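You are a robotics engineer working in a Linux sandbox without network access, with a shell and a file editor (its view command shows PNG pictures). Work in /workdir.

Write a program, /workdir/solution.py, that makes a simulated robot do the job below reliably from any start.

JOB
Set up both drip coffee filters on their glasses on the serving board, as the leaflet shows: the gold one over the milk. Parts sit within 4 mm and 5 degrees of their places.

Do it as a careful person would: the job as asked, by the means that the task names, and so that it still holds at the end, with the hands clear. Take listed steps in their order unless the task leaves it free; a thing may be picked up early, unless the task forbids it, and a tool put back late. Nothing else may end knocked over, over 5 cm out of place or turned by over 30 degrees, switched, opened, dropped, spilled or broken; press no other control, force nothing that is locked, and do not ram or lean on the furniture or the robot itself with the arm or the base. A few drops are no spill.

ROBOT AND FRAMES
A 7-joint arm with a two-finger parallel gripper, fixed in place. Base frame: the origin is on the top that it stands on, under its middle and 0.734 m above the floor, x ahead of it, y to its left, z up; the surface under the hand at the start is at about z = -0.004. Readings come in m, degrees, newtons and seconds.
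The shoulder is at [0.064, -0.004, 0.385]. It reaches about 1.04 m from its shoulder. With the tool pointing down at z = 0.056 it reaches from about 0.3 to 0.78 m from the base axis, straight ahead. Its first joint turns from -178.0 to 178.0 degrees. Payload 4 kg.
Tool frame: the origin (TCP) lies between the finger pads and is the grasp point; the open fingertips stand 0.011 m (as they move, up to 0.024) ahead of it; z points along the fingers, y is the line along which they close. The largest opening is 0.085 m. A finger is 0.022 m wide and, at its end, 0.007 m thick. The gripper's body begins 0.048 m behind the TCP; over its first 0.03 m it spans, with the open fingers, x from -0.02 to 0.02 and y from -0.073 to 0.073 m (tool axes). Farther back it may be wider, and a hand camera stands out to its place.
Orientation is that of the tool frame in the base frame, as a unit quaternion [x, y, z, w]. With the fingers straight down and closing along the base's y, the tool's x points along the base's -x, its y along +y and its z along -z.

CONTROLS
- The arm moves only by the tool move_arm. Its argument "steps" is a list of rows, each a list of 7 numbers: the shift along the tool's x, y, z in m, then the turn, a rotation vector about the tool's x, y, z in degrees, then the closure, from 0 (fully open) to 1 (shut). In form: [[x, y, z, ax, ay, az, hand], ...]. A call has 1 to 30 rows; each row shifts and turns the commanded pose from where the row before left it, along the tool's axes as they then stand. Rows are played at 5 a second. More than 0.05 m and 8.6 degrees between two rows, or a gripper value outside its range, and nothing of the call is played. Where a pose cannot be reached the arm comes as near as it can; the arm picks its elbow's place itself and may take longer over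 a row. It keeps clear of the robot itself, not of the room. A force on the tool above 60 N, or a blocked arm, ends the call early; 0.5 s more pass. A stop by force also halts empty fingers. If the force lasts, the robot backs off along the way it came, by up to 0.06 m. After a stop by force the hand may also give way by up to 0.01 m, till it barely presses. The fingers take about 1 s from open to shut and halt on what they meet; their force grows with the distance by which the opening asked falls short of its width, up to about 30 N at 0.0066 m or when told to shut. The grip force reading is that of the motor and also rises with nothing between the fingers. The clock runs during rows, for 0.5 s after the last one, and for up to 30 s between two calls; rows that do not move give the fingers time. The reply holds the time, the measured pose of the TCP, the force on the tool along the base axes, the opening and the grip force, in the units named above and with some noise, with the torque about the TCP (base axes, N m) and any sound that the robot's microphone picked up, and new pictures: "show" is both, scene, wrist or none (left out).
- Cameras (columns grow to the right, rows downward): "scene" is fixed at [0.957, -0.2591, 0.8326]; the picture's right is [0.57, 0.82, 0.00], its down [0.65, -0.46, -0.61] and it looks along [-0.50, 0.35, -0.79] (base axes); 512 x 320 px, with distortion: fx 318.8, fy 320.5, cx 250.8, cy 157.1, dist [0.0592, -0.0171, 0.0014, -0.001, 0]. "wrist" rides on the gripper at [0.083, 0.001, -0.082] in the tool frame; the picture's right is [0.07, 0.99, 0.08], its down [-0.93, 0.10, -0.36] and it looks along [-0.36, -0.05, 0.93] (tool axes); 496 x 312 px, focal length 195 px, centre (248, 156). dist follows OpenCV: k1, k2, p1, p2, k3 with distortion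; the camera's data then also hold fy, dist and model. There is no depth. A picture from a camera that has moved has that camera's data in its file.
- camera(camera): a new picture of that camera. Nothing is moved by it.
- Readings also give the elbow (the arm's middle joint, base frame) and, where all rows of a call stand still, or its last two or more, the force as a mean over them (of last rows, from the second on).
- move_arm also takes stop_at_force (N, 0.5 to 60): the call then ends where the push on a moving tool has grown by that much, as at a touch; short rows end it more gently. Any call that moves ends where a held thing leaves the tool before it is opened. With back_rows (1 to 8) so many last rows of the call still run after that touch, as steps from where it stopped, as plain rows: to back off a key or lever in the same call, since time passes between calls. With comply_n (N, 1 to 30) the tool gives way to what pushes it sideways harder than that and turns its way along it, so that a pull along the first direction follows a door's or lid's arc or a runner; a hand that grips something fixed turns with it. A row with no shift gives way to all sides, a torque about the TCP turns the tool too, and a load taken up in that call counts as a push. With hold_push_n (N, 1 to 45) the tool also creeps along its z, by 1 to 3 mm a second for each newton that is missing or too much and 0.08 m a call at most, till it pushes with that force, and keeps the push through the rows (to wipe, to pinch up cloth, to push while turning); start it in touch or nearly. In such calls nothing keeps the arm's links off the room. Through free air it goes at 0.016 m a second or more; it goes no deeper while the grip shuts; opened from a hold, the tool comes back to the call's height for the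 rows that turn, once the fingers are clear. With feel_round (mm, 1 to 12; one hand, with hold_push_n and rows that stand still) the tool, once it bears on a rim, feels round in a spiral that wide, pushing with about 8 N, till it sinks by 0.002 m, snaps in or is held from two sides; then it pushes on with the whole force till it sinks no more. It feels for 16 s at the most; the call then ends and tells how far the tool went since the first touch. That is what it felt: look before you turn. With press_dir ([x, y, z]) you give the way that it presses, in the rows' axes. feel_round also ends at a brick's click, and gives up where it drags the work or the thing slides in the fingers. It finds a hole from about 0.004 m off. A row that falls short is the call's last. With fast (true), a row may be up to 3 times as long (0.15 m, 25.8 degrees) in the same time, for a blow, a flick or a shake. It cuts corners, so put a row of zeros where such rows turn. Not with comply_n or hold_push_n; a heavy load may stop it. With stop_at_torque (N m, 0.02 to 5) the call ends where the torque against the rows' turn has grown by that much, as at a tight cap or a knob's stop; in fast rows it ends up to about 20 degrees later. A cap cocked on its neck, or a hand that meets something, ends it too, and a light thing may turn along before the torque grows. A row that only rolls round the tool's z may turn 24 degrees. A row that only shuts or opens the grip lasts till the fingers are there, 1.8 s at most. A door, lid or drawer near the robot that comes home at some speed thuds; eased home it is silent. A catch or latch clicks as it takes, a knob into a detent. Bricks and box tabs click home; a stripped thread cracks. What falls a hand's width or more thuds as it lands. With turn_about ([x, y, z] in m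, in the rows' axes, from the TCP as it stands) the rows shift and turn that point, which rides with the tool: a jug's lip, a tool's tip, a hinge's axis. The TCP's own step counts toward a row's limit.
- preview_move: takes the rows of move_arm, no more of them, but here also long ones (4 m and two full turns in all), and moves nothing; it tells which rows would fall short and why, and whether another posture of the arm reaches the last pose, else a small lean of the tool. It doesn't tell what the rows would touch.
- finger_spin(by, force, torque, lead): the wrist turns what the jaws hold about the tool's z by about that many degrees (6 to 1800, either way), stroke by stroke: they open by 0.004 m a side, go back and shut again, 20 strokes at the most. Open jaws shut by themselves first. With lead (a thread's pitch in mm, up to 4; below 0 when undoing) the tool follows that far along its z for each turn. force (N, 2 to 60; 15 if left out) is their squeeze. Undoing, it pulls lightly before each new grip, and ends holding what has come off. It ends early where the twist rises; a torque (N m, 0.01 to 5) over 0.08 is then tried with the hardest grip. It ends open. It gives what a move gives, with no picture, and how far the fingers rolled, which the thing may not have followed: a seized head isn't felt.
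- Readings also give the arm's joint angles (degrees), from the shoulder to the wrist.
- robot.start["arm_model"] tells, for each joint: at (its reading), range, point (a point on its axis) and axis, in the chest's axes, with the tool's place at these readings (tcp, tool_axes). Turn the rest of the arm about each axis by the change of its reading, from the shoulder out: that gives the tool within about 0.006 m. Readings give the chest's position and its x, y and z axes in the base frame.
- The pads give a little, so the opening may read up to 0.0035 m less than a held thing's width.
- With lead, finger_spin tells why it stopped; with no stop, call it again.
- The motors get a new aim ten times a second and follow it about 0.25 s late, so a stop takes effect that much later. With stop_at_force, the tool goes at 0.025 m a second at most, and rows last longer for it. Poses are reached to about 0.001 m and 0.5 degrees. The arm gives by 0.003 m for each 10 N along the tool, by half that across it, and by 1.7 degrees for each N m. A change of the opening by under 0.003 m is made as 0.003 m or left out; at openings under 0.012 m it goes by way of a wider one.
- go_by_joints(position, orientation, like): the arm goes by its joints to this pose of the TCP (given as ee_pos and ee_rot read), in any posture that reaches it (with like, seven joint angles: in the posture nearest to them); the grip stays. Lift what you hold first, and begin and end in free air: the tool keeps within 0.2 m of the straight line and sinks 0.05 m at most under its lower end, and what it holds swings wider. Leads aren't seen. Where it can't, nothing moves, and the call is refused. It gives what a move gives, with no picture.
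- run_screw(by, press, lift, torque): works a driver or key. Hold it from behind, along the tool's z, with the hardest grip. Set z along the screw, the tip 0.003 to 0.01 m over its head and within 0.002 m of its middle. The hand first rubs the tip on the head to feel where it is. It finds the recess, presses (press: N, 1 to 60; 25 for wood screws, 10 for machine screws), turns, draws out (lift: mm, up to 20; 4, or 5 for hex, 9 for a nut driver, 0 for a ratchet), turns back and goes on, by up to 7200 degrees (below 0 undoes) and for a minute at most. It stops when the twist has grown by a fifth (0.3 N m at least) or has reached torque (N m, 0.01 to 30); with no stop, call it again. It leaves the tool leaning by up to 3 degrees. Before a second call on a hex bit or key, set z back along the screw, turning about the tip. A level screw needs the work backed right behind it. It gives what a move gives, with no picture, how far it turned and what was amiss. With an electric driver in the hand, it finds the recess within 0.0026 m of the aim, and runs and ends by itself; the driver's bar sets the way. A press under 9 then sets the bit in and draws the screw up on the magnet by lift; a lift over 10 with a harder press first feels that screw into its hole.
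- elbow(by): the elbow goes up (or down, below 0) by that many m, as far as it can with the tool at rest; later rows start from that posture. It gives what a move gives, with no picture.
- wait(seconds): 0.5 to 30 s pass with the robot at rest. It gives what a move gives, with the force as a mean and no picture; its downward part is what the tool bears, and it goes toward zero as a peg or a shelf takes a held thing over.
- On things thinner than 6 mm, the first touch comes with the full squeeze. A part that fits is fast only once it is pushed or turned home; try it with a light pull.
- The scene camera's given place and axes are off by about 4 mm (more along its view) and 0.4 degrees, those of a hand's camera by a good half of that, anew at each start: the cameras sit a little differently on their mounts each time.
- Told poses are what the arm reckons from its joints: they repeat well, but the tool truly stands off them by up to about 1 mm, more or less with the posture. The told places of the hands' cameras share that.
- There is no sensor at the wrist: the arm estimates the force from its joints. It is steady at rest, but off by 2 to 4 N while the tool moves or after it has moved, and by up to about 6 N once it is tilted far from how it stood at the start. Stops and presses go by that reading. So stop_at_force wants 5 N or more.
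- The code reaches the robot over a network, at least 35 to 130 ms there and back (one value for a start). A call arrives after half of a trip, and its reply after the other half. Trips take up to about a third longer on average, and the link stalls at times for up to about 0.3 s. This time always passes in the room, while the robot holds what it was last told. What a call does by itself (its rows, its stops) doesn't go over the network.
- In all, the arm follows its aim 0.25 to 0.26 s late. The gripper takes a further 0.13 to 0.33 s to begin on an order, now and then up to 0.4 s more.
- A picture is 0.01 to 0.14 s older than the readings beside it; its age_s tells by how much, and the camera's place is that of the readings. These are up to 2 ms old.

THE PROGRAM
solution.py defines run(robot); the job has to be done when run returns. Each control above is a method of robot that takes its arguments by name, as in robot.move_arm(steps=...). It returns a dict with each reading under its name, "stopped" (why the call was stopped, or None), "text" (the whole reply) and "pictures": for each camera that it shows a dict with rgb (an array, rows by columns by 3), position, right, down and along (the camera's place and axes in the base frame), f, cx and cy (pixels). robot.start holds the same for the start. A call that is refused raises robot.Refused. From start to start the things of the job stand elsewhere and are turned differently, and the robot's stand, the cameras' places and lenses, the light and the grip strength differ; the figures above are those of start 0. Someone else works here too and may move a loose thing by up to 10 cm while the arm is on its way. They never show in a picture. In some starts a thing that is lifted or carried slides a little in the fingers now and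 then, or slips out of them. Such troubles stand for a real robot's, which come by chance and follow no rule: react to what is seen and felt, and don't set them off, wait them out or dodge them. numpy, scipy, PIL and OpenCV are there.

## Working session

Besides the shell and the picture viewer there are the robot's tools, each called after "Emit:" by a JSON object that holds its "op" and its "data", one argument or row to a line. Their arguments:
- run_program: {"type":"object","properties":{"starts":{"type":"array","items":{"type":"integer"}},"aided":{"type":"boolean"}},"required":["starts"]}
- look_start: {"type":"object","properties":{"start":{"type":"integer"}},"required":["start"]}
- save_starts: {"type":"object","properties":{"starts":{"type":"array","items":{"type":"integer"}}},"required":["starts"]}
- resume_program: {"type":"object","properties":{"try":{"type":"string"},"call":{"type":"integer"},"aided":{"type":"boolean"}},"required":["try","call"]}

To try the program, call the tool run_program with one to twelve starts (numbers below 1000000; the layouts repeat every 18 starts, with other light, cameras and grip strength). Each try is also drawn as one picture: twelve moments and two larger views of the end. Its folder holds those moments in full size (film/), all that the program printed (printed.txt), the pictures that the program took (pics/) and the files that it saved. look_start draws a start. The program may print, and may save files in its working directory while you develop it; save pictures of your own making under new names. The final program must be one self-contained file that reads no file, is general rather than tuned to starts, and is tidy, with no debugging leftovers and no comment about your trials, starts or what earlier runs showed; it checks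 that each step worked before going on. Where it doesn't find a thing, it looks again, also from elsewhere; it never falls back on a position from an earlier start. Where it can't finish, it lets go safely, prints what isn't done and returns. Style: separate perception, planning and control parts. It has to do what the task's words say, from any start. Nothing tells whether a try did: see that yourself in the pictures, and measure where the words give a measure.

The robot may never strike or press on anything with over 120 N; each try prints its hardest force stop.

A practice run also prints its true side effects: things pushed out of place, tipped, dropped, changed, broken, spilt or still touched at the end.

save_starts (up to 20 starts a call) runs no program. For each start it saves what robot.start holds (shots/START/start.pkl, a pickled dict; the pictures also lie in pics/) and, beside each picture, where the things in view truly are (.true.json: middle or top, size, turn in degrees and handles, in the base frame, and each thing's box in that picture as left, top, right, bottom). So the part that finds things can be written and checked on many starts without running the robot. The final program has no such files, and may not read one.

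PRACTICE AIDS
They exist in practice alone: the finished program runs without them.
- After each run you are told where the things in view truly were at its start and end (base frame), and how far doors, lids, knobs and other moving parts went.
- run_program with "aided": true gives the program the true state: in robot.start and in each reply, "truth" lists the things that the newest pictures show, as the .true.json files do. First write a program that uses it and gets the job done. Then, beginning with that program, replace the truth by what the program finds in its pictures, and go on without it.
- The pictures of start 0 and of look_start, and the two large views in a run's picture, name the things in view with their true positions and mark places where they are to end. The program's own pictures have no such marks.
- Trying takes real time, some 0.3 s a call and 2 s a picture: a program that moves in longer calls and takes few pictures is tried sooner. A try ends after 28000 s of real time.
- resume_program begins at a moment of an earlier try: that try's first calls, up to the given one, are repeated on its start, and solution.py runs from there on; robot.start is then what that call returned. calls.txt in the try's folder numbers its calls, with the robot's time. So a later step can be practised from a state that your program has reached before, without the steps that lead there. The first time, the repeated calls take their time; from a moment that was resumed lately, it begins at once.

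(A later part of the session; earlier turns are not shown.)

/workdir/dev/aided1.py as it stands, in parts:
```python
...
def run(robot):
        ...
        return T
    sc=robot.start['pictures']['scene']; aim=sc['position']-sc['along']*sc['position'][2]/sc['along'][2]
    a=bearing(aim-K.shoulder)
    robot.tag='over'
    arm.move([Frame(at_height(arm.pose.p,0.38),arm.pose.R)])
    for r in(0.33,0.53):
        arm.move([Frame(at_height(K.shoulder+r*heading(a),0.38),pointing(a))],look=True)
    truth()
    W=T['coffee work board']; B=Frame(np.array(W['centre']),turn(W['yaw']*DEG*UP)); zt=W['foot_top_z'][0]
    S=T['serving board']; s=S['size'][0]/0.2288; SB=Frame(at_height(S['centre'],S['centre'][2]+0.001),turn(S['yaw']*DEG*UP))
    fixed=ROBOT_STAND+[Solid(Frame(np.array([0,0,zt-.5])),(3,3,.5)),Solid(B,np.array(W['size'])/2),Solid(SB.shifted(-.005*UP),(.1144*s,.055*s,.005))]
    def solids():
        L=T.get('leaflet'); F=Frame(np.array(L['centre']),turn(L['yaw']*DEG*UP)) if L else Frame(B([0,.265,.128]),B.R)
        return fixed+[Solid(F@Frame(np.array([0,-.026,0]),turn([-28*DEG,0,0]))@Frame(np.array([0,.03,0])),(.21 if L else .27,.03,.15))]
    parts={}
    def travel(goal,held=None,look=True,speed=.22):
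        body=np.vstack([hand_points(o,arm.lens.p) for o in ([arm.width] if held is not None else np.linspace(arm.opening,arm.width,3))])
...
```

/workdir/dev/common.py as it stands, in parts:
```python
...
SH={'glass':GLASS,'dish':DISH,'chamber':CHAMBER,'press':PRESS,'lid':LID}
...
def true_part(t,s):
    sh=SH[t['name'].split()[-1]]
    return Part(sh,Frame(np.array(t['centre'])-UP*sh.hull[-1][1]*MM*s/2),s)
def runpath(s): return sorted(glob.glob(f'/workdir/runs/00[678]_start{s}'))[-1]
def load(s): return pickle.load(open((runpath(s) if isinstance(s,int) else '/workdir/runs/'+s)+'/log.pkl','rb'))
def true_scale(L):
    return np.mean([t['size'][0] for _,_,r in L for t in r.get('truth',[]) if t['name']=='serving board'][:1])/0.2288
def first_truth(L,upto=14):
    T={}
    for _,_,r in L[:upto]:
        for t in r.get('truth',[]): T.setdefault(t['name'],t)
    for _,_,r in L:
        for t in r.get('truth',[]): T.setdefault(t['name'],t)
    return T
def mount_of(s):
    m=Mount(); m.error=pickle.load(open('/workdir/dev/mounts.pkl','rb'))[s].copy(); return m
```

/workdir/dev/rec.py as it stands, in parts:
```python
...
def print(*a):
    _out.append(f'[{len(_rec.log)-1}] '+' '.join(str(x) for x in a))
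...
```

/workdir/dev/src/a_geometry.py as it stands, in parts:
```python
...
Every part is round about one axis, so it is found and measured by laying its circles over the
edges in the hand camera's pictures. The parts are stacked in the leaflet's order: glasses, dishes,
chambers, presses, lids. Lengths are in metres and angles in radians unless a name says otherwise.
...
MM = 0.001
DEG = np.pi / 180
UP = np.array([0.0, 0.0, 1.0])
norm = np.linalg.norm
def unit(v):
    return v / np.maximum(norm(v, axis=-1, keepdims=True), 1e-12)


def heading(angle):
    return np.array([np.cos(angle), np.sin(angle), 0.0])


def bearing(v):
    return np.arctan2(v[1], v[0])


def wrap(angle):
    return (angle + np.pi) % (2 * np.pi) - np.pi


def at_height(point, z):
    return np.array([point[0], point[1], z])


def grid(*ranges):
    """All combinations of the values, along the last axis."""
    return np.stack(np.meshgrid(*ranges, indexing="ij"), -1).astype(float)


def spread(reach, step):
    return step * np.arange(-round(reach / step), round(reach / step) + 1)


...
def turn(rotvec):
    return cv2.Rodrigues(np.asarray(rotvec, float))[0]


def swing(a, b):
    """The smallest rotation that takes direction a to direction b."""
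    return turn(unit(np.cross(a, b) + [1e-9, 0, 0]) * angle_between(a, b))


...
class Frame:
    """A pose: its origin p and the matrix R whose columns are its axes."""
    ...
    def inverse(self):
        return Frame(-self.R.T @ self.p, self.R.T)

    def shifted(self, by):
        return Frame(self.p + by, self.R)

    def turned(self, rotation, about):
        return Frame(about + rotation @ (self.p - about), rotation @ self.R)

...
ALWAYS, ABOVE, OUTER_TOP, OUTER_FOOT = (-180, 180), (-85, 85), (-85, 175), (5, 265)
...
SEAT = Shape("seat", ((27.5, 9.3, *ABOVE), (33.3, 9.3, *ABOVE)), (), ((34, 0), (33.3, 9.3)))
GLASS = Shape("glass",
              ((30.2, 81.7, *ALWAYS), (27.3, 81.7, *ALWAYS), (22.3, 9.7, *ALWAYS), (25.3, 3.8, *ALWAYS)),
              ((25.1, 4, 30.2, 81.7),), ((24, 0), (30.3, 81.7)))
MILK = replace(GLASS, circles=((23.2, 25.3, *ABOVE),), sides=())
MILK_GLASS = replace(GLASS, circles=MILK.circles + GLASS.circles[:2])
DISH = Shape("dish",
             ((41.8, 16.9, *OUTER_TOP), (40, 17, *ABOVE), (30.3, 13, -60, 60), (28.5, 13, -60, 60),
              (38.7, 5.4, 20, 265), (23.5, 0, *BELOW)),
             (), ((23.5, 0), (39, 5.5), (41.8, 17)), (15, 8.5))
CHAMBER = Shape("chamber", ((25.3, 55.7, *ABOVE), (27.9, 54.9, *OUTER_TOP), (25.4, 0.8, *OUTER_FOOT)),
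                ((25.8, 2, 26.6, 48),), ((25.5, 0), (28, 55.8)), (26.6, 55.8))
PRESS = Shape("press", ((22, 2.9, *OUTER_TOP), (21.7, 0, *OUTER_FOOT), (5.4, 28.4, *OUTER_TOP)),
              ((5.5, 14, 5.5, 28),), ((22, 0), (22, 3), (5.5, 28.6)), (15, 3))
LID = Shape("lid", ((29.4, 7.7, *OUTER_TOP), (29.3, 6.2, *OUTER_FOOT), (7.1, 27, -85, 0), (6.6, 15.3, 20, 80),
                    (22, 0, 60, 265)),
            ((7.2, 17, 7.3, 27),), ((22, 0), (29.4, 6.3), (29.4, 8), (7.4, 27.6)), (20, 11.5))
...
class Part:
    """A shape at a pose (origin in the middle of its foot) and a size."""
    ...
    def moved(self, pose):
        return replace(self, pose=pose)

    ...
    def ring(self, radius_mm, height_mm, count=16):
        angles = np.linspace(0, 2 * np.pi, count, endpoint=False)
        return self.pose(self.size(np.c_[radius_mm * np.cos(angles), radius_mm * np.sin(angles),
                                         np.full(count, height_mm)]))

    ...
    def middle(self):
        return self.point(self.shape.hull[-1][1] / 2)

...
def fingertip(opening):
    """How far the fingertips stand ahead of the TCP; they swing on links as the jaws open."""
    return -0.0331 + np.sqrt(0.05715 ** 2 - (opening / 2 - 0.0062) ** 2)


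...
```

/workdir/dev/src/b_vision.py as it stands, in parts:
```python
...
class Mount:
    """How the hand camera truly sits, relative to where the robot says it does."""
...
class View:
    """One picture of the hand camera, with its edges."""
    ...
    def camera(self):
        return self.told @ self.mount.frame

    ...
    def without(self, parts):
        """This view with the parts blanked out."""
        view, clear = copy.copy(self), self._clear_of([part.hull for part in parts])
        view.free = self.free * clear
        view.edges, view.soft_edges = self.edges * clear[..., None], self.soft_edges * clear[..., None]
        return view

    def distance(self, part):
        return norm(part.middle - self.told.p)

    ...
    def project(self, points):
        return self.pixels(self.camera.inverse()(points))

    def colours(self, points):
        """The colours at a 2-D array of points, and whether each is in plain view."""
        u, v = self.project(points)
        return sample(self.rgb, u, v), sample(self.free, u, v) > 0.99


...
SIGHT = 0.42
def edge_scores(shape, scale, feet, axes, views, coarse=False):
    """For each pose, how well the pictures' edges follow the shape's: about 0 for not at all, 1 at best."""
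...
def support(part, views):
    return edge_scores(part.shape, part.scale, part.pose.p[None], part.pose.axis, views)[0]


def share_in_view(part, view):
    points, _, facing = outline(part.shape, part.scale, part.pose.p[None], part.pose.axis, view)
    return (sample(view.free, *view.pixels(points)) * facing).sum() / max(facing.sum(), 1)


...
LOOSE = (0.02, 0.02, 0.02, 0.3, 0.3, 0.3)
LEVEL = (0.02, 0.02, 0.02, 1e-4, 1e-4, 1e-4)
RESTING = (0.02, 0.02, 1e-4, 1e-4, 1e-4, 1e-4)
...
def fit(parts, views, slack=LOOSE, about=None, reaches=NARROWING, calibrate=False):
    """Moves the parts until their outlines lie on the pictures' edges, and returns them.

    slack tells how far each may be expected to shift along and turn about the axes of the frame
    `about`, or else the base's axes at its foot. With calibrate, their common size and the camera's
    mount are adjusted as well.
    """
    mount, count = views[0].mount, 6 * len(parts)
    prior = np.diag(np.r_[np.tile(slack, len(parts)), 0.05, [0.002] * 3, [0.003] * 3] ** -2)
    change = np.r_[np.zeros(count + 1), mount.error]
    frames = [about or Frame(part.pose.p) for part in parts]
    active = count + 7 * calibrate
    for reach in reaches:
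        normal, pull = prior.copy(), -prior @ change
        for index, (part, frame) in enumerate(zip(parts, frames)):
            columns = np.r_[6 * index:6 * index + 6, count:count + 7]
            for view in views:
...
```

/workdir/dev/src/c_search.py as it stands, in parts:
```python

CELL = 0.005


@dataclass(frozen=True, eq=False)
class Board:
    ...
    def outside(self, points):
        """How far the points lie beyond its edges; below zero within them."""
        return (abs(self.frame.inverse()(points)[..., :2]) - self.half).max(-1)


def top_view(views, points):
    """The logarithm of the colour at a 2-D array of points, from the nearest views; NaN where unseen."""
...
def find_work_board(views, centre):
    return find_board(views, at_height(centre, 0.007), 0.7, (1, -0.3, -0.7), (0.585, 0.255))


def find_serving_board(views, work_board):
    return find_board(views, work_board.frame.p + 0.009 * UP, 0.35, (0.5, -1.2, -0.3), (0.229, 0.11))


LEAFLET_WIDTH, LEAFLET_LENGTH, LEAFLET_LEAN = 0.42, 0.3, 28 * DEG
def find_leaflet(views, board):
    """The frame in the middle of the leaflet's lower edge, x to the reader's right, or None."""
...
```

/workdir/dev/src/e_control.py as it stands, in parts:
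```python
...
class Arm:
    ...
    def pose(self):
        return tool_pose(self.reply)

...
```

```bash
cd /workdir/dev; python - <<'E'
p='src/c_search.py'; s=open(p).read()
a=s.index('    paper = ')
s=s[:a]+'''    paper = (np.sign(strip[..., 1]) + 1) / 2 * (abs(strip[..., 0]) < LEAFLET_WIDTH / 2)
    pattern = ((paper - paper.mean()) / (paper.var() * paper.size)).astype(np.float32)
    behind = grid(spread(0.4, CELL), board.half[1] + np.arange(-0.01, 0.16, CELL), -BOARD_THICKNESS)[:, :, 0]
    best, leaflet = 0.15, None
    for yaw in grid((0, 180), spread(12, 1)).sum(-1).ravel() * DEG:
        frame = board.frame.turned(turn(yaw * UP), board.frame.p)
        red = top_view(views, frame(behind))[..., 0]
        if np.isnan(red).mean() < 0.5:
            contrast = cv2.matchTemplate(np.nan_to_num(red, nan=np.nanmean(red)), pattern, cv2.TM_CCORR)
            i, j = np.unravel_index(contrast.argmax(), contrast.shape) + np.array(paper.shape) // 2
            if contrast.max() > best:
                best, leaflet = contrast.max(), Frame(frame(behind[i, j]), frame.R)
    return leaflet


def tilted_axes(tilts):
    """Directions at these angles (degrees) from the upright, about 12 degrees apart."""
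    return np.array([np.cos(tilt) * UP + np.sin(tilt) * heading(angle) for tilt in np.radians(tilts)
                     for angle in np.linspace(0, 2 * np.pi, 1 + int(30 * np.sin(tilt)), endpoint=False)])


def best_pose(part, views, shifts, axes):
    """The part at the one of these shifts of its middle and these axes that suits the pictures best."""
    feet = (part.middle + shifts.reshape(-1, 1, 3) - norm(part.middle - part.pose.p) * axes).reshape(-1, 3)
    axes = np.tile(axes, (len(feet) // len(axes), 1))
    best = edge_scores(part.shape, part.scale, feet, axes, views, coarse=True).argmax()
    return part.moved(Frame(feet[best], swing(UP, axes[best])))


def measure(part, views, floors):
    """A part's pose near its supposed one: level on one of the floor heights, unless it is clearly not."""
    def fitted(guesses, slack):
        return max((fit([guess], views, slack)[0] for guess in guesses), key=lambda found: support(found, views))

    near = spread(0.006, 0.003)
    level = [best_pose(part.moved(Frame(at_height(part.middle, z))), views, grid(near, near, 0), UP[None])
             for z in floors]
    level = fitted(level, RESTING)
    leaning = best_pose(part, views, grid(near, near, near), np.vstack([part.pose.axis, tilted_axes((0, 11, 22))]))
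    leaning = fitted([leaning, level], LOOSE)
    off = leaning.tilt > 2.5 * DEG or abs(leaning.middle[2] - level.middle[2]) > 2.5 * MM
    return leaning if off and support(leaning, views) > 1.1 * support(level, views) else level


def candidates(shape, scale, views, spots, floors, count=6):
    """The likeliest poses of a shape over a 2-D array of spots, each measured."""
    feet = np.array([spots * [1, 1, 0] + z * UP for z in floors])
    rims = replace(shape, circles=shape.circles[:2], sides=())
    scores = edge_scores(rims, scale, feet.reshape(-1, 3), UP, views, coarse=True).reshape(feet.shape[:3])
    peaks = (scores == ndimage.maximum_filter(scores, (2 * len(floors), 11, 11))) & (scores > 0)
    return [measure(Part(shape, Frame(foot), scale), [v for v in views if norm(v.told.p - foot) < SIGHT], floors)
            for foot in feet[peaks][np.argsort(-scores[peaks])[:count]]]


GOLD, SILVER = "gold", "silver"


def set_of(part, views):
    """Whether the part belongs to the gold filter or the silver one; the milk goes with the gold."""
    if part.shape.paint is None:
        return GOLD if support(replace(part, shape=MILK), views) > 0.35 else SILVER
    readings = [view.colours(part.ring(*part.shape.paint)[None]) for view in views if view.distance(part) < SIGHT]
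    warmth = [np.log((red + 4) / (blue + 4)) for colours, seen in readings for red, _, blue in colours[seen]]
    return GOLD if warmth and np.median(warmth) > 0.52 else SILVER
'''
s=s.replace("CELL = 0.005\n","CELL = 0.005\nBOARD_THICKNESS = 0.0115\n")
open(p,'w').write(s)
E
cat > t.py <<'E'
from common import *
np.set_printoptions(precision=1)
for s in range(int(sys.argv[1]),18,2):
    L=load(s); m=mount_of(s); T=first_truth(L); sc=true_scale(L)
    V=[View(r,m) for _,_,r in L if r.get('tag')=='survey' and 'wrist' in r['pictures']]
    W=T['coffee work board']; B=Frame(np.array(W['centre']),turn(W['yaw']*DEG*UP)); top=np.mean([true_part(T[n],sc).pose.p[2] for n in T if n.split()[-1] in('glass','chamber')])
    spots=B(grid(spread(.38,.004),spread(.22,.004),0)[:,:,0]); t=time.time(); out=[]
    for sh in(MILK_GLASS,GLASS,DISH,CHAMBER,PRESS,LID):
        C=candidates(sh,sc,V,spots,[top,top-BOARD_THICKNESS]); o=[]; bad=0
        for k,c in enumerate(C):
            n=min((n for n in T if n.endswith(sh.name)),key=lambda n:norm(c.middle-T[n]['centre'])); e=norm(c.middle-T[n]['centre'])*1000; su=support(c,V)
            if e<8:
                o.append(f"{k}:{su:.2f}"+(f" e{e:.1f}" if e>1.5 else '')+(f" t{c.tilt/DEG:.0f}/{T[n]['tilt']}" if c.tilt>.01 or T[n]['tilt'] else '')+('' if (set_of(c,V)==GOLD)==(n[:4] in('gold','milk')) else ' WRONG'))
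            else: bad=max(bad,su)
        out.append(f"{sh.name[0]} {' '.join(o)} x{bad:.2f}")
    print(s,' | '.join(out).replace('0.','.'),round(time.time()-t))
E
python t.py 0 > /tmp/o0 & python t.py 1 > /tmp/o1; wait; sort -n /tmp/o0 /tmp/o1
```

```text
0 g 0:.74 x.61 | g 0:.56 3:.54 x.47 | d 0:.85 e3.4 t0/6 1:.79 e3.1 t0/6 x.59 | c 0:.81 1:.85 e1.6 x.59 | p 0:.73 1:.76 x.37 | l 0:.91 2:.88 x.62 7
1 g 0:.61 x.39 | g 1:.46 4:.34 x.38 | d 0:.75 1:.81 e1.6 x.53 | c 0:.78 1:.80 x.48 | p 0:.78 1:.68 x.33 | l 0:.94 5:.66 x.57 7
2 g 0:.57 x.53 | g 2:.50 e4.8 t6/0 WRONG x.49 | d 0:.76 1:.81 e2.4 x.65 | c 0:.71 1:.80 e1.8 x.56 | p 0:.64 1:.63 x.35 | l 0:.81 e1.9 3:.81 e1.6 x.57 6
3 g 0:.46 e3.9 t1/0 x.27 | g 0:.33 e1.9 1:.36 e4.5 t9/0 WRONG x.35 | d 0:.78 e2.8 2:.72 e2.7 t23/23 x.47 | c 0:.72 e2.0 1:.57 x.46 | p 0:.64 e2.9 1:.59 e3.0 x.48 | l 0:.79 e2.5 1:.84 e2.3 x.51 6
4 g 0:.61 x.37 | g 2:.43 4:.33 x.43 | d 0:.77 e1.6 1:.80 e1.6 x.55 | c 0:.77 1:.75 x.50 | p 0:.66 1:.77 x.48 | l 0:.94 5:.84 e2.5 t18/17 x.54 6
5 g 0:.58 x.35 | g 0:.41 e2.0 2:.33 x.34 | d 0:.76 e2.9 1:.75 e2.7 x.56 | c 0:.72 1:.74 e1.7 x.47 | p 0:.71 e2.9 1:.64 e2.5 x.34 | l 2:.90 e2.4 5:.62 x.53 6
6 g 0:.54 e1.9 x.39 | g 2:.38 4:.39 e1.9 x.40 | d 0:.85 e2.1 1:.76 x.65 | c 0:.83 1:.74 x.53 | p 0:.72 1:.65 x.52 | l 0:.87 t21/20 1:.93 x.58 6
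7 g 0:.51 x.48 | g 2:.40 5:.35 x.43 | d 0:.82 1:.83 x.50 | c 0:.79 1:.77 x.52 | p 0:.69 1:.72 x.51 | l 0:.89 3:.94 x.58 6
8 g 0:.44 e2.3 x.54 | g 1:.35 e2.0 5:.32 e2.4 x.38 | d 0:.83 e2.6 1:.76 e2.6 x.46 | c 0:.75 e2.7 1:.70 e2.4 x.50 | p 0:.54 e5.7 t0/17 x.50 | l 2:.80 e2.1 3:.81 x.55 7
9 g 0:.68 x.38 | g 0:.50 3:.40 x.47 | d 0:.88 1:.79 e1.6 x.58 | c 0:.87 1:.79 x.52 | p 0:.73 1:.70 t19/21 x.46 | l 0:.96 2:.85 x.56 6
10 g 0:.57 x.57 | g 0:.49 5:.39 x.52 | d 0:.86 1:.86 e2.6 t18/20 x.50 | c 0:.87 1:.78 x.58 | p 0:.74 1:.74 e1.7 x.46 | l 0:.90 e1.6 5:.75 x.65 6
11 g 0:.55 x.39 | g 0:.39 1:.41 x.37 | d 0:.79 e4.4 t0/6 1:.75 t20/20 x.47 | c 0:.81 1:.75 x.58 | p 0:.67 2:.65 x.46 | l 1:.87 3:.89 x.70 6
12 g 0:.59 x.51 | g 0:.51 1:.45 e7.4 t7/0 WRONG x.48 | d 0:.80 1:.82 x.56 | c 0:.78 1:.85 x.56 | p 0:.70 e1.6 1:.79 e1.5 x.35 | l 0:.90 1:.95 x.57 6
13 g 0:.71 x.42 | g 0:.54 4:.43 x.51 | d 0:.87 e2.6 1:.79 x.69 | c 0:.82 1:.77 x.53 | p 0:.77 1:.61 x.52 | l 0:.96 5:.87 e1.9 t18/17 x.59 6
14 g 0:.59 x.61 | g 3:.45 4:.41 x.56 | d 0:.77 e1.9 1:.78 e1.5 x.67 | c 0:.79 1:.85 x.52 | p 0:.68 1:.76 x.42 | l 0:.91 1:.87 e1.6 x.60 7
15 g 0:.63 x.37 | g 0:.55 x.49 | d 0:.87 1:.82 e1.5 x.60 | c 0:.84 1:.80 x.46 | p 0:.78 1:.67 x.38 | l 1:.88 4:.87 x.56 6
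16 g 0:.49 e1.7 x.38 | g 1:.40 2:.36 e2.4 x.40 | d 0:.82 e3.3 1:.83 e3.7 x.51 | c 0:.68 e1.6 1:.75 e2.2 x.53 | p 0:.69 e3.8 1:.63 e2.3 x.49 | l 1:.88 e2.1 3:.78 e1.8 x.62 6
17 g 0:.58 x.62 | g 0:.54 e4.3 t4/0 1:.50 e3.3 x.51 | d 0:.81 e2.7 1:.79 e3.3 x.49 | c 0:.73 e1.8 1:.80 x.53 | p 0:.65 e2.3 1:.71 e3.4 x.38 | l 2:.89 3:.69 x.55 6
```

```bash
cd /workdir/dev; cat > t.py <<'E'
from common import *
np.set_printoptions(precision=1)
for s in (2,3,5,8,16,17,9):
    L=load(s); m=mount_of(s); T=first_truth(L); sc=true_scale(L)
    if s==2: print({k:v for k,v in L[5][2]['pictures']['wrist'].items() if k!='rgb'})
    V=[View(r,m) for _,_,r in L if r.get('tag') in('survey','seats') and 'wrist' in r['pictures']]
    P=[true_part(t,sc) for n,t in T.items() if n.split()[-1] in SH and t['tilt']==0 and 'glass' not in n]
    rows=[];res=[]
    for k,v in enumerate(V):
        for p in P:
            if share_in_view(p,v)<.9: continue
            los=unit(p.middle-v.camera.p); q,=fit([p],[v],(.01,.01,1e-5,1e-5,1e-5,1e-5),Frame(p.middle,swing(UP,los)))
            if support(q,[v])<.6: continue
            a=np.array(v.project(p.middle)); b=np.array(v.project(q.middle)); x,y=(a-[v.cx,v.cy])/v.f; z=v.camera.inverse()(p.middle)[2]; r=x*x+y*y
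            rows+= [[1/z*.001,0,-x/z*.001,x*y*.001,-(1+x*x)*.001,y*.001,x*.01,x*r*.01,1/v.f,0],[0,1/z*.001,-y/z*.001,(1+y*y)*.001,-x*y*.001,-x*.001,y*.01,y*r*.01,0,1/v.f]]; res+=list((b-a)/v.f)
    A=np.array(rows); b=np.array(res); f=V[0].f
    print(s,len(b),'rms px',round(b.std()*f,2),end=' ')
    for n in(6,7,8,10):
        x=np.linalg.lstsq(A[:,:n],b,rcond=None)[0]; print('|',round((b-A[:,:n]@x).std()*f,2),x if n in(6,10) else x[6:],end=' ')
    print(m.error*1000)
E
python t.py
```

```text
{'position': array([0.7, 0.2, 0.3]), 'right': array([ 0., -1., -0.]), 'down': array([-0.9, -0.1,  0.4]), 'along': array([-0.4,  0. , -0.9]), 'f': 179.9, 'cx': 248.0, 'cy': 156.0, 'age_s': 0.02}
2 64 rms px 0.58 | 0.3 [-2.3  0.1 -0.7 -1.9 -2.6 -2.8] | 0.29 [-0.4] | 0.29 [-0.4 -0. ] | 0.28 [-2.1  0.  -1.7 -1.  -3.3 -2.7 -0.4 -0.  -0.3 -0.1] [ 0.2 -0.1 -0.  -2.8  6.   0.2]
3 68 rms px 1.69 | 0.63 [-2.   0.2  3.3  4.5 -1.7 -4. ] | 0.61 [-1.2] | 0.6 [-1.1 -0.5] | 0.53 [-0.5 -0.7  1.1 -0.7 -5.1 -3.4 -0.9 -0.2 -1.8  1.7] [ 0.4 -0.1 -0.7  2.4  2.1 -0.2]
5 54 rms px 1.19 | 0.59 [-1.1 -0.8  3.4  4.  -4.4  1.2] | 0.57 [-1.4] | 0.57 [-1.6 -0.1] | 0.55 [ 1.1 -0.2  1.   9.9 -4.2  1.7 -0.9 -0.1 -1.3 -1.4] [ 0.6  0.3 -2.2  2.4 -2.6 -0.5]
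8 52 rms px 1.19 | 0.37 [-1.1 -1.3 -2.9  0.1 -1.  -1.2] | 0.37 [0.1] | 0.37 [-0.2 -0.3] | 0.35 [-0.7 -0.3 -4.6  3.7  0.  -0.8 -0.5 -0.2  0.  -1.3] [ 0.8  0.3  0.9 -2.  -1.2 -0.7]
16 56 rms px 1.68 | 0.36 [-2.9  1.3  3.8 -0.4 -5.6 -0.2] | 0.36 [0.] | 0.36 [0.1 0.2] | 0.35 [-2.6  1.   4.8 -2.8 -5.4 -0.1  0.2  0.2 -0.1  0.7] [ 0.  -0.2 -1.2  1.6  1.   0.6]
17 52 rms px 1.43 | 0.43 [-0.3  1.4 -4.5 -3.5 -2.8  2. ] | 0.42 [-0.7] | 0.42 [-0.8 -0.3] | 0.41 [ 1.1  1.1 -8.2  1.2 -3.7  2.4 -1.2 -0.3 -1.2 -0.7] [ 0.2  0.1  1.   3.9 -1.6  1.1]
9 72 rms px 0.57 | 0.33 [-0.1  0.7  0.6 -1.   1.7 -1.1] | 0.33 [-0.1] | 0.33 [-0.1  0. ] | 0.32 [ 0.1  1.1 -0.1  0.9  1.7 -1.  -0.2 -0.  -0.2 -0.6] [ 0.2 -0.4 -1.   2.1  3.2 -1.2]
```

```bash
cd /workdir/dev; cat > mounts0.py <<'E'
from common import *
import re
M={}
for s in range(18):
    o=open(runpath(s)+'/out.txt').read(); e=np.array([float(x) for x in re.search(r'cal \[(.*?)\]',o)[1].split()])/1000; dz=float(re.search(r'dz truth (\S+)',o)[1])/1000
    v=View(load(s)[0][2],Mount()); lens=v.tool.inverse()@v.told; e[:3]+=lens.R.T@(-dz*UP); M[s]=e
pickle.dump(M,open('mounts.pkl','wb')); print(np.std(list(M.values()),0)*1000,np.mean(list(M.values()),0)*1000)
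E
python mounts0.py; python ba.py | sed 's/\[0\.0[0-9] 0\.[0-9 ]*\]$//'
cat > t2.py <<'E'
from common import *
import re
Z=[]
for s in range(18):
    L=load(s); sc=true_scale(L); T=first_truth(L); m=mount_of(s)
    V=[View(r,m) for i,(_,_,r) in enumerate(L) if r.get('tag') in('seats',) and 'wrist' in r['pictures']]
    S=T['serving board']; SB=Frame(at_height(S['centre'],S['centre'][2]),turn(S['yaw']*DEG*UP))
    seats=fit([Part(SEAT,Frame(SB([x*sc,0,0])),sc) for x in(-.055,.055)],V,LEVEL); zs=np.mean([q.pose.p[2] for q in seats])
    top=np.mean([true_part(T[n],sc).pose.p[2] for n in T if n.split()[-1] in('glass','chamber')]); E={}
    for _,_,r in L:
        for t in r.get('truth',[]): E[t['name']]=t
    tz=[r['ee_pos'][2] for _,_,r in L if r.get('tag')=='touch' and r['stopped']][0]-fingertip(.012)
    Z.append([(zs-top)/sc,np.mean([true_part(E[n],sc).pose.p[2] for n in('milk glass','plain glass')])-zs,tz-zs,norm(seats[0].pose.p-seats[1].pose.p)/sc,support(seats[0],V)/1000])
print(np.mean(Z,0)*1000,np.std(Z,0)*1000)
E
python t2.py
```

```text
[1.107 1.054 2.953 1.439 1.979 2.688] [ 0.647 -0.213 -0.578 -0.562 -0.039 -0.659]
glass ('c', (30.2, 81.7, -180, 180)) [ 0.12 -0.01] 
glass ('c', (27.3, 81.7, -180, 180)) [-0.04 -0.03] 
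glass ('c', (22.3, 9.7, -180, 180)) [ 0.07 -0.36] 
glass ('c', (25.3, 3.8, -180, 180)) [ 0.02 -0.33] 
glass ('s', (25.1, 4, 30.2, 81.7)) [-0.01  0.01] 
dish ('c', (41.8, 16.9, -85, 175)) [ 0.11 -0.13] 
dish ('c', (40, 17, -85, 85)) [-0.04 -0.13] 
dish ('c', (30.3, 13, -60, 60)) [ 0.11 -0.12] 
dish ('c', (28.5, 13, -60, 60)) [-0.   -0.19] 
dish ('c', (38.7, 5.4, 20, 265)) [-0.13  0.03] 
dish ('c', (23.5, 0, 95, 265)) [0. 0.] [2. 2.]
chamber ('c', (25.3, 55.7, -85, 85)) [0.13 0.03] 
chamber ('c', (27.9, 54.9, -85, 175)) [0.01 0.19] 
chamber ('c', (25.4, 0.8, 5, 265)) [-0.05  0.35] 
chamber ('s', (25.8, 2, 26.6, 48)) [-0.16  0.2 ] 
press ('c', (22, 2.9, -85, 175)) [ 0.03 -0.15] 
press ('c', (21.7, 0, 5, 265)) [-0.1   0.07] 
press ('c', (5.4, 28.4, -85, 175)) [-0.02 -0.14] 
press ('s', (5.5, 14, 5.5, 28)) [0.05 0.03] 
lid ('c', (29.4, 7.7, -85, 175)) [ 0.05 -0.02] 
lid ('c', (29.3, 6.2, 5, 265)) [-0.12 -0.03] 
lid ('c', (7.1, 27, -85, 0)) [ 0.03 -0.18] 
lid ('c', (6.6, 15.3, 20, 80)) [-0.81 -0.69] 
lid ('c', (22, 0, 60, 265)) [-0.2   0.34] [1.91 1.71]
lid ('s', (7.2, 17, 7.3, 27)) [-0.21 -0.06] 
[  9.305  -0.372  -0.017 111.036   0.816] [0.363 0.405 0.372 0.22  0.05 ]
```

View /workdir/my/t.png

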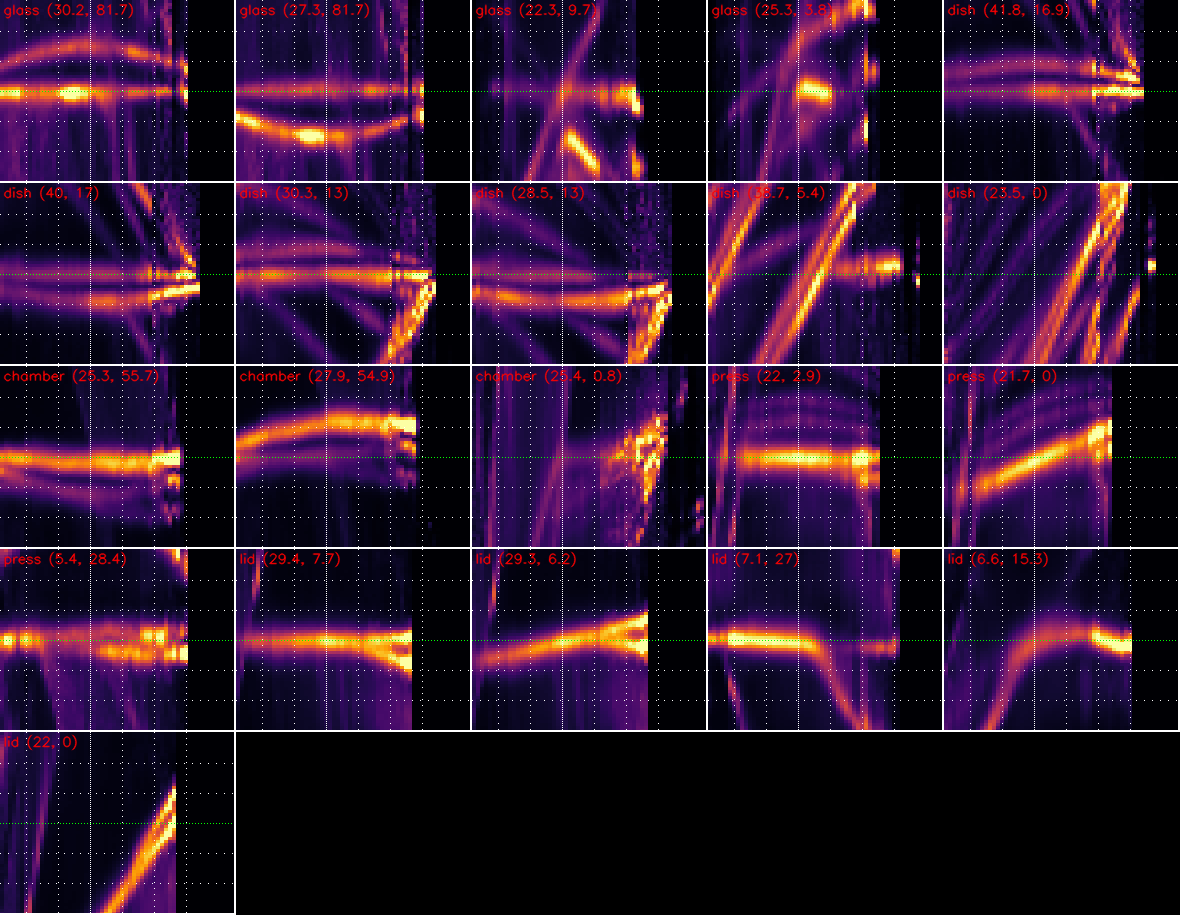

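```bash
cd /workdir/dev; python - <<'E'
p='src/a_geometry.py'; s=open(p).read()
for a,b in (("(30.2, 81.7, *ALWAYS)","(30.3, 81.7, *ALWAYS)"),("(22.3, 9.7,","(22.4, 9.4,"),("(25.3, 3.8,","(25.3, 3.5,"),("(41.8, 16.9, *OUTER_TOP), (40, 17, *ABOVE), (30.3, 13, -60, 60), (28.5, 13, -60, 60)","(41.9, 16.8, *OUTER_TOP), (40, 16.8, *ABOVE), (30.4, 12.8, -60, 60), (28.5, 12.8, -60, 60)"),("(38.7, 5.4","(38.5, 5.4"),("(25.3, 55.7, *ABOVE), (27.9, 54.9","(25.4, 55.7, *ABOVE), (27.9, 55.1"),("(25.8, 2, 26.6, 48)","(25.6, 2, 26.8, 48)"),("(22, 2.9,","(22, 2.8,"),("(5.4, 28.4","(5.4, 28.3"),("(6.6, 15.3, 20, 80)","(5.8, 14.6, 30, 80)"),("(7.2, 17, 7.3, 27)","(7, 17, 7.2, 27)")):
    assert a in s,a; s=s.replace(a,b)
open(p,'w').write(s)
p='src/b_vision.py'; s=open(p).read()
s=s.replace("0.05, [0.002] * 3, [0.003] * 3]","0.05, 0.0015, 0.0015, [0.003] * 4]")
open(p,'w').write(s)
E
cat > src/cc_scene.py <<'E'


STEPS = [(metal, shape.name) for shape in (GLASS, DISH, CHAMBER, PRESS, LID) for metal in (GOLD, SILVER)]
SEAT_SPACING, SLAB_THICKNESS = 111, 9.3


def is_there(part, views):
    return support(part, views) > (0.25 if part.shape.name == "glass" else 0.45)


class Scene:
    """What is known of the work place. Parts go by keys such as ("gold", "dish")."""

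    def __init__(self, work_board, serving_board, leaflet):
        self.work_board, self.serving_board, self.leaflet = work_board, serving_board, leaflet
        self.scale, self.seats, self.parts, self.placed = None, {}, {}, []

    @property
    def floors(self):
        """The heights of the table, the work board and the serving board."""
        slab = self.serving_board.frame.p[2]
        return slab - np.array([BOARD_THICKNESS, 0, 0]) - SLAB_THICKNESS * MM * self.scale * np.array([1, 1, 0])

    def floors_at(self, point):
        """The heights on which something near that point could lie level."""
        work, serving = self.work_board.outside(point), self.serving_board.outside(point)
        return self.floors[[work > -0.02, work < 0.03, serving < 0.03]]

    def find_seats(self, views):
        """Measures the serving board's two rings. The leaflet puts the gold filter on the reader's left."""
        frame, around = self.serving_board.frame, spread(0.015, 0.003)
        right = frame.R[:, 0] * np.sign(frame.R[:, 0] @ self.leaflet.R[:, 0])
        trials = []
        for scale in [self.scale] if self.scale else 1 + spread(0.09, 0.03):
            rings = [Part(SEAT, Frame(frame.p + side * scale * SEAT_SPACING * MM * right), scale) for side in (-0.5, 0.5)]
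            trials.append(fit([best_pose(ring, views, grid(around, around, around), UP[None]) for ring in rings],
                              views, LEVEL))
        rings = max(trials, key=lambda pair: min(support(ring, views) for ring in pair))
        if not all(is_there(ring, views) for ring in rings):
            return False
        self.set_seats(rings if self.scale else fit(rings, views, LEVEL, calibrate=True))
        return True

    def set_seats(self, rings):
        left, right = (ring.pose.p for ring in rings)
        self.seats, self.scale = dict(zip((GOLD, SILVER), rings)), rings[0].scale
        self.serving_board = replace(self.serving_board, frame=Frame((left + right) / 2, turn(bearing(right - left) * UP)))

    def calibrate(self, views):
        """Adjusts the camera's mount and the parts' common size until the views agree."""
        level = [key for key, part in self.parts.items() if part.tilt < DEG]
        fitted = fit([*self.seats.values(), *map(self.parts.get, level)], views, LEVEL, calibrate=True)
        self.set_seats(fitted[:2])
        self.parts = {key: replace(part, scale=self.scale) for key, part in self.parts.items()}

    def set_height(self, slab, view):
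        """Takes the serving board's height as felt, and puts the difference down to the camera's mount."""
        rise = (slab - self.floors[2]) * UP
        view.mount.error[:3] += rise @ view.told.R
        self.set_seats([ring.moved(ring.pose.shifted(rise)) for ring in self.seats.values()])
        self.parts = {key: part.moved(part.pose.shifted(rise)) for key, part in self.parts.items()}

    def missing(self):
        return [key for key in STEPS if key not in self.parts]

    def search(self, views, margin=0.1):
        """Looks for the missing parts on and around the work board, the plainest to see first."""
        spots = self.work_board.frame(grid(*(spread(half + margin, 0.004) for half in self.work_board.half), 0)[:, :, 0])
        for shape in 2 * (CHAMBER, DISH, LID, PRESS, MILK_GLASS, GLASS):
            wanted = [key for key in self.missing() if key[1] == shape.name
                      and (shape.paint or (key[0] == GOLD) == (shape is MILK_GLASS))]
            if not wanted:
                continue
            rest = [view.without([*self.seats.values(), *self.parts.values()]) for view in views]
            found = [measure(part, rest, self.floors_at(part.middle))
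                     for part in candidates(shape, self.scale, rest, spots, self.floors[:2])]
            for part in sorted(found, key=lambda part: -support(part, rest)):
                key = set_of(part, rest), shape.name
                apart = all(norm(part.middle - other.middle) > 0.025 for other in self.parts.values())
                if key in wanted and key not in self.parts and apart and is_there(part, rest):
                    self.parts[key] = part
E
python - <<'E'
p='/workdir/dev/src/c_search.py'; s=open(p).read()
a=s.index("    return [measure(Part(shape"); b=s.index("GOLD, SILVER =")
s=s[:a]+"    return [Part(shape, Frame(foot), scale) for foot in feet[peaks][np.argsort(-scores[peaks])[:count]]]\n\n\n"+s[b:]
s=s.replace("over a 2-D array of spots, each measured.","over a 2-D array of spots.")
s=s.replace("    near = spread(0.006, 0.003)\n","    views, near = [view for view in views if view.distance(part) < SIGHT] or views, spread(0.006, 0.003)\n")
open(p,'w').write(s)
E
cat > tdet.py <<'E'
from common import *
np.set_printoptions(precision=1)
def nameof(key): return (('milk' if key[0]==GOLD else 'plain')+' glass') if key[1]=='glass' else key[0]+' filter '+key[1]
for s in range(int(sys.argv[1]),18,2):
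    L=load(s); m=Mount(); T=first_truth(L); sc=true_scale(L); t=time.time()
    O,V,C=([View(r,m) for _,_,r in L if r.get('tag')==g and 'wrist' in r['pictures']] for g in('over','survey','seats'))
    B=find_work_board(O+V,np.array(T['serving board']['centre'])); S=Scene(B,find_serving_board(O,B),find_leaflet(O,B))
    ok=S.find_seats(C); s0=S.scale; S.search(V); S.calibrate(V+C)
    S.set_height([r['ee_pos'][2] for _,_,r in L if r.get('tag')=='touch' and r['stopped']][0]-fingertip(.012),O[0])
    o=[]
    for k,p in S.parts.items():
        p=measure(p,V,S.floors_at(p.middle)); tt=T[nameof(k)]; e=norm(p.middle-tt['centre'])*1000
        if e>1.5 or p.tilt>.01 or tt['tilt']: o.append(f"{k[0][0]}{k[1]} e{e:.1f} t{p.tilt/DEG:.0f}/{tt['tilt']} {support(p,V):.2f}")
    print(s,ok,f'scale {100*(s0/sc-1):.1f} {100*(S.scale/sc-1):.1f}','leaf',round(wrap(bearing(S.leaflet.R[:,0])-T['leaflet']['yaw']*DEG)/DEG),(m.error-mount_of(s).error)*1000,'MISSING' if S.missing() else '',*S.missing(),'|'.join(o),round(time.time()-t))
E
python tdet.py 0 > /tmp/o0 & python tdet.py 1 > /tmp/o1; wait; sort -n /tmp/o0 /tmp/o1
```

```text
Traceback (most recent call last):
  File "/workdir/dev/tdet.py", line 7, in <module>
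    B=find_work_board(O+V,np.array(T['serving board']['centre'])); S=Scene(B,find_serving_board(O,B),find_leaflet(O,B))
                                                                     ^^^^^
NameError: name 'Scene' is not defined
Traceback (most recent call last):
  File "/workdir/dev/tdet.py", line 7, in <module>
    B=find_work_board(O+V,np.array(T['serving board']['centre'])); S=Scene(B,find_serving_board(O,B),find_leaflet(O,B))
                                                                     ^^^^^
NameError: name 'Scene' is not defined
```

```bash
cd /workdir/dev; mv src/e_control.py src/f_control.py; mv src/d_planning.py src/e_planning.py; mv src/cc_scene.py src/d_scene.py; python tdet.py 0 > /tmp/o0 & python tdet.py 1 > /tmp/o1; wait; sort -n /tmp/o0 /tmp/o1
```

```text
0 True scale 0.2 0.3 leaf 1 [-0.3 -0.  -0.6 -0.2  0.2  0.4]  gdish e3.5 t0/6 0.86|sdish e2.7 t0/6 0.80 10
1 True scale 2.4 0.3 leaf 0 [ 0.2 -0.3 -1.  -1.1 -1.2  1. ]  sglass e1.7 t0/0 0.36 9
2 True scale 4.5 0.9 leaf 0 [ 0.1  1.2 -3.3 -0.2 -1.6  0.2]  sdish e2.0 t0/0 0.81|slid e2.4 t0/0 0.80|spress e1.9 t0/0 0.64|sglass e180.9 t24/0 0.32 8
3 True scale 0.5 0.1 leaf 0 [-1.8  2.  -1.   2.5  2.4 -0.1]  gchamber e2.2 t0/0 0.81|schamber e1.9 t0/0 0.70|sdish e3.1 t23/23 0.78|glid e1.9 t0/0 0.87|spress e125.9 t14/0 0.40|gpress e1.6 t0/0 0.72|sglass e1.9 t0/0 0.41 9
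4 True scale 3.5 0.2 leaf -1 [-0.1  0.1 -0.4 -0.4  0.2  0.4]  glid e0.3 t19/17 0.84 8
5 True scale -1.5 0.2 leaf 0 [-1.   0.2 -0.  -0.9  1.7 -0.2]  sdish e1.8 t0/0 0.78|gdish e1.5 t0/0 0.78|slid e1.6 t0/0 0.93|glid e1.8 t0/0 0.62|gpress e1.9 t0/0 0.69|sglass e1.8 t0/0 0.36 9
6 True scale -0.9 0.3 leaf 0 [-0.4  0.5 -0.5  0.7  1.1 -0.1]  glid e0.6 t21/20 0.87|sglass e146.1 t23/0 0.15 8
7 True scale 0.9 0.1 leaf 0 [ 0.1  0.2 -0.2 -0.2  0.9  0.3]  gpress e1.6 t0/0 0.70|sglass e151.5 t22/0 0.19 9
8 True scale 5.7 3.1 leaf 0 [ -0.6   4.4 -10.1   5.2   2.5   0.5]  schamber e9.0 t4/0 0.71|gchamber e7.4 t1/0 0.71|gdish e8.1 t1/0 0.81|sdish e7.8 t4/0 0.79|glid e8.4 t3/0 0.81|slid e8.4 t2/0 0.82|gpress e6.2 t24/21 0.55|spress e11.8 t3/17 0.60|gglass e7.1 t1/0 0.44|sglass e142.0 t10/0 0.34 8
9 True scale -1.0 0.4 leaf 0 [ 0.  -0.  -0.4 -0.  -0.1  0.3]  spress e300.7 t23/21 0.22 9
10 True scale 3.7 0.1 leaf 0 [ 1.   2.4 -4.7 -0.1 -2.8  1.2]  gchamber e5.6 t1/0 0.89|schamber e4.6 t0/0 0.80|gdish e1.9 t0/0 0.85|sdish e6.9 t20/20 0.87|glid e6.6 t1/0 0.91|slid e6.0 t1/0 0.76|spress e6.3 t1/0 0.82|gpress e4.8 t0/0 0.77|gglass e5.0 t0/0 0.60|sglass e5.1 t0/0 0.52 9
11 True scale 6.9 0.5 leaf 0 [-1.   2.8 -6.2 -0.1  4.1 -1.4]  gchamber e6.6 t0/0 0.82|schamber e6.4 t0/0 0.77|gdish e8.2 t0/6 0.82|sdish e6.8 t20/20 0.80|glid e6.6 t1/0 0.89|slid e7.7 t1/0 0.91|gpress e7.9 t0/0 0.68|spress e7.3 t0/0 0.72|gglass e5.9 t1/0 0.60|sglass e6.7 t0/0 0.42 9
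12 True scale 0.6 0.6 leaf 0 [-0.1  0.4 -0.8 -0.3  0.  -0.4]  slid e1.5 t0/0 0.96|gpress e1.8 t0/0 0.69 8
13 True scale 3.4 0.4 leaf 1 [-0.5  1.6 -5.  -0.4  0.5  2. ]  gchamber e2.3 t0/0 0.78|schamber e4.3 t0/0 0.77|sdish e2.3 t0/0 0.74|slid e5.7 t0/0 0.97|glid e6.2 t18/17 0.87|spress e5.4 t0/0 0.78|gpress e4.1 t1/0 0.61|gglass e5.4 t0/0 0.71|sglass e151.9 t22/0 0.32 8
14 True scale 2.0 0.2 leaf 0 [-0.2  0.8  0.1  1.1  1.2 -0.8]  gdish e1.6 t0/0 0.78|slid e1.7 t0/0 0.88 8
15 True scale 1.6 0.4 leaf 0 [ 0.2  0.1 -0.  -0.9 -0.9 -0.1]   8
16 True scale -3.7 -0.0 leaf 0 [-0.4 -0.5  0.5 -2.6  1.2 -0.3]  gpress e230.8 t21/0 0.31 8
17 True scale 2.1 0.2 leaf 0 [-0.1  0.2  0.1 -0.4  0.8 -0.9]   8
```

```bash
cd /workdir/dev; python - <<'E'
p='src/d_scene.py'; s=open(p).read()
s=s.replace("self.scale, self.seats, self.parts, self.placed = None, {}, {}, []","self.scale = 2 * serving_board.half[0] / SERVING_BOARD_SIZE[0]\n        self.seats, self.parts, self.placed = {}, {}, []")
a=s.index("        trials = []"); b=s.index("    def set_seats")
s=s[:a]+'''        rings = [Part(SEAT, Frame(frame.p + side * self.scale * SEAT_SPACING * MM * right), self.scale)
                 for side in (-0.5, 0.5)]
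        rings = fit([best_pose(ring, views, grid(around, around, around), UP[None]) for ring in rings], views, LEVEL)
        self.set_seats(rings)
        return all(is_there(ring, views) for ring in rings)

'''+s[b:]
a=s.index("    def search(")
s=s[:a]+'''    def views_of(self, part, views, itself=None):
        """The views that are near the part, with what stands in front of it blanked out."""
        others = [other for key, other in self.parts.items() if key != itself and key[1] != "glass"]
        return [view.without([other for other in others if view.distance(other) < view.distance(part)])
                for view in views if view.distance(part) < SIGHT]

    def vacant(self, points, radius):
        """Whether a thing of that radius would find room at the points."""
        return np.all([norm((points - other.middle)[..., :2], axis=-1) > 0.7 * (radius + other.radius)
                       for other in self.parts.values()], 0)

    def search(self, views, margin=0.1):
        """Looks for the missing parts on and around the work board, the plainest to see first."""
        spots = self.work_board.frame(grid(*(spread(half + margin, 0.004) for half in self.work_board.half), 0)[:, :, 0])
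        for shape in (CHAMBER, DISH, LID, MILK_GLASS, PRESS, GLASS):
            wanted = [key for key in self.missing() if shape_of(key) is shape]
            if not wanted:
                continue
            radius, found = Part(shape, None, self.scale).radius, []
            for part in candidates(shape, self.scale, views, spots, self.vacant(spots, radius), self.floors[:2]):
                seen = self.views_of(part, views)
                part = measure(part, seen, self.floors_at(part.middle))
                found.append((support(part, seen) - 0.2 * part.tilt, part, seen))
            for _, part, seen in sorted(found, key=lambda entry: -entry[0]):
                key = set_of(part, seen), shape.name
                if key in wanted and key not in self.parts and self.vacant(part.middle, radius) and is_there(part, seen):
                    self.parts[key] = part
'''
s=s.replace('''def is_there''','''def shape_of(key):
    return MILK_GLASS if key == (GOLD, "glass") else STACK[STEPS.index(key) // 2]


def is_there''').replace("STEPS = [(metal, shape.name) for shape in (GLASS, DISH, CHAMBER, PRESS, LID)","STACK = (GLASS, DISH, CHAMBER, PRESS, LID)\nSTEPS = [(metal, shape.name) for shape in STACK")
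open(p,'w').write(s)
p='src/c_search.py'; s=open(p).read()
s=s.replace("(0.229, 0.11))","SERVING_BOARD_SIZE)").replace("(0.585, 0.255))","WORK_BOARD_SIZE)").replace("BOARD_THICKNESS = 0.0115\n","WORK_BOARD_SIZE, SERVING_BOARD_SIZE, BOARD_THICKNESS = (0.585, 0.255), (0.229, 0.11), 0.0115\n")
s=s.replace("def candidates(shape, scale, views, spots, floors, count=6)","def candidates(shape, scale, views, spots, vacant, floors, count=8)").replace("& (scores > 0)","& (scores > 0) & vacant").replace("over a 2-D array of spots.","over the vacant ones of a 2-D array of spots.")
s=s.replace("    views, near = [view for view in views if view.distance(part) < SIGHT] or views, spread(0.006, 0.003)\n","    near = spread(0.006, 0.003)\n").replace("1.1 * support(level","1.04 * support(level")
open(p,'w').write(s)
E
sed -i 's/p=measure(p,V,S.floors_at(p.middle));/W=S.views_of(p,V,k); p=measure(p,W,S.floors_at(p.middle));/; s/{support(p,V):.2f}/{support(p,W):.2f}/; s/if e>1.5 or/if e>2 or/' tdet.py;  python tdet.py 0 > /tmp/o0 & python tdet.py 1 > /tmp/o1; wait; sort -n /tmp/o0 /tmp/o1
```

```text
0 True scale 0.3 0.3 leaf 1 [-0.2 -0.  -0.6 -0.2 -0.1  0.3]  gdish e0.8 t6/6 0.89|sdish e1.3 t6/6 0.86 11
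1 True scale 1.3 0.3 leaf 0 [ 0.2 -0.3 -1.  -1.  -1.2  1. ]   10
2 True scale 0.4 0.7 leaf 0 [ 0.2  0.  -1.1 -1.1 -1.3 -0.1]   9
3 True scale 2.7 0.3 leaf 0 [-1.8  2.9 -1.7  2.3  1.7  0.1]  gchamber e3.3 t0/0 0.78|schamber e2.7 t0/0 0.68|sdish e4.5 t23/23 0.76|glid e3.3 t0/0 0.83|slid e4.4 t1/0 0.91|gglass e2.2 t0/0 0.46|gpress e2.4 t0/0 0.69|spress e4.6 t0/0 0.68|sglass e2.8 t0/0 0.36 10
4 True scale -1.0 -0.1 leaf -1 [-0.7  3.4 -6.2  0.2  1.   0.4]  gchamber e6.7 t0/0 0.79|schamber e6.0 t0/0 0.77|sdish e6.6 t1/0 0.82|gdish e6.3 t0/0 0.79|slid e6.8 t0/0 0.95|glid e6.4 t18/17 0.84|gglass e6.9 t0/0 0.64|spress e7.5 t0/0 0.79|gpress e6.4 t1/0 0.68|sglass e7.3 t0/0 0.34 9
5 True scale -1.4 0.4 leaf 0 [-1.   0.4 -0.  -0.3  1.9 -0.1]   10
6 True scale 1.6 0.4 leaf 0 [-0.4  0.7 -0.5  1.3  0.9 -0. ]  glid e0.5 t21/20 0.87 9
7 True scale -0.1 0.1 leaf 0 [ 0.1  0.3 -0.2  0.1  0.8  0.3]   11
8 True scale 2.0 0.9 leaf 0 [-0.4  1.5 -3.1  1.   0.7 -1.3]  schamber e3.8 t1/0 0.76|gchamber e2.5 t0/0 0.78|gdish e3.3 t1/0 0.86|slid e3.3 t1/0 0.87|glid e3.0 t2/0 0.87|spress e3.6 t12/17 0.69|gpress e2.7 t24/21 0.55|sglass e2.5 t0/0 0.40 10
9 True scale 0.4 0.4 leaf 0 [ 0.  -0.1 -0.4 -0.4 -0.1  0.3]  spress e0.9 t17/21 0.73 11
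10 True scale 0.3 0.1 leaf 0 [ 0.3  0.9 -1.7  0.5 -1.1  1.2]  sdish e3.2 t20/20 0.87|glid e3.0 t1/0 0.91|spress e2.7 t2/0 0.83 9
11 True scale 1.2 0.4 leaf 0 [-0.3  0.3  0.8  0.7  2.3 -0.9]  gdish e1.3 t6/6 0.88|sdish e1.3 t20/20 0.81 10
12 True scale -0.5 0.6 leaf 0 [-0.1  0.4 -0.8 -0.3 -0.  -0.4]   10
13 True scale 0.8 0.2 leaf 1 [-0.3  0.7 -2.7 -0.1  0.1  1.9]  sdish e2.9 t1/0 0.81|glid e3.8 t18/17 0.87|spress e2.9 t0/0 0.78 9
14 True scale 0.4 0.2 leaf 0 [-0.2  0.8  0.1  1.1  1.3 -0.8]   10
15 True scale -0.1 0.4 leaf 0 [ 0.2  0.1 -0.  -0.8 -0.9 -0.1]   9
16 True scale 0.7 0.2 leaf 0 [ 0.3  0.2 -1.1 -0.6 -1.7 -0.4]   10
17 True scale 0.4 0.0 leaf 0 [-0.5  1.7 -3.6 -1.1  1.3 -1. ]  gchamber e4.0 t0/0 0.87|schamber e4.4 t1/0 0.79|sdish e3.6 t0/0 0.88|gdish e2.8 t0/0 0.82|slid e3.8 t1/0 0.96|glid e4.5 t1/0 0.86|gglass e3.9 t0/0 0.71|spress e4.5 t1/0 0.78|gpress e4.8 t1/0 0.72|sglass e4.5 t0/0 0.54 9
```

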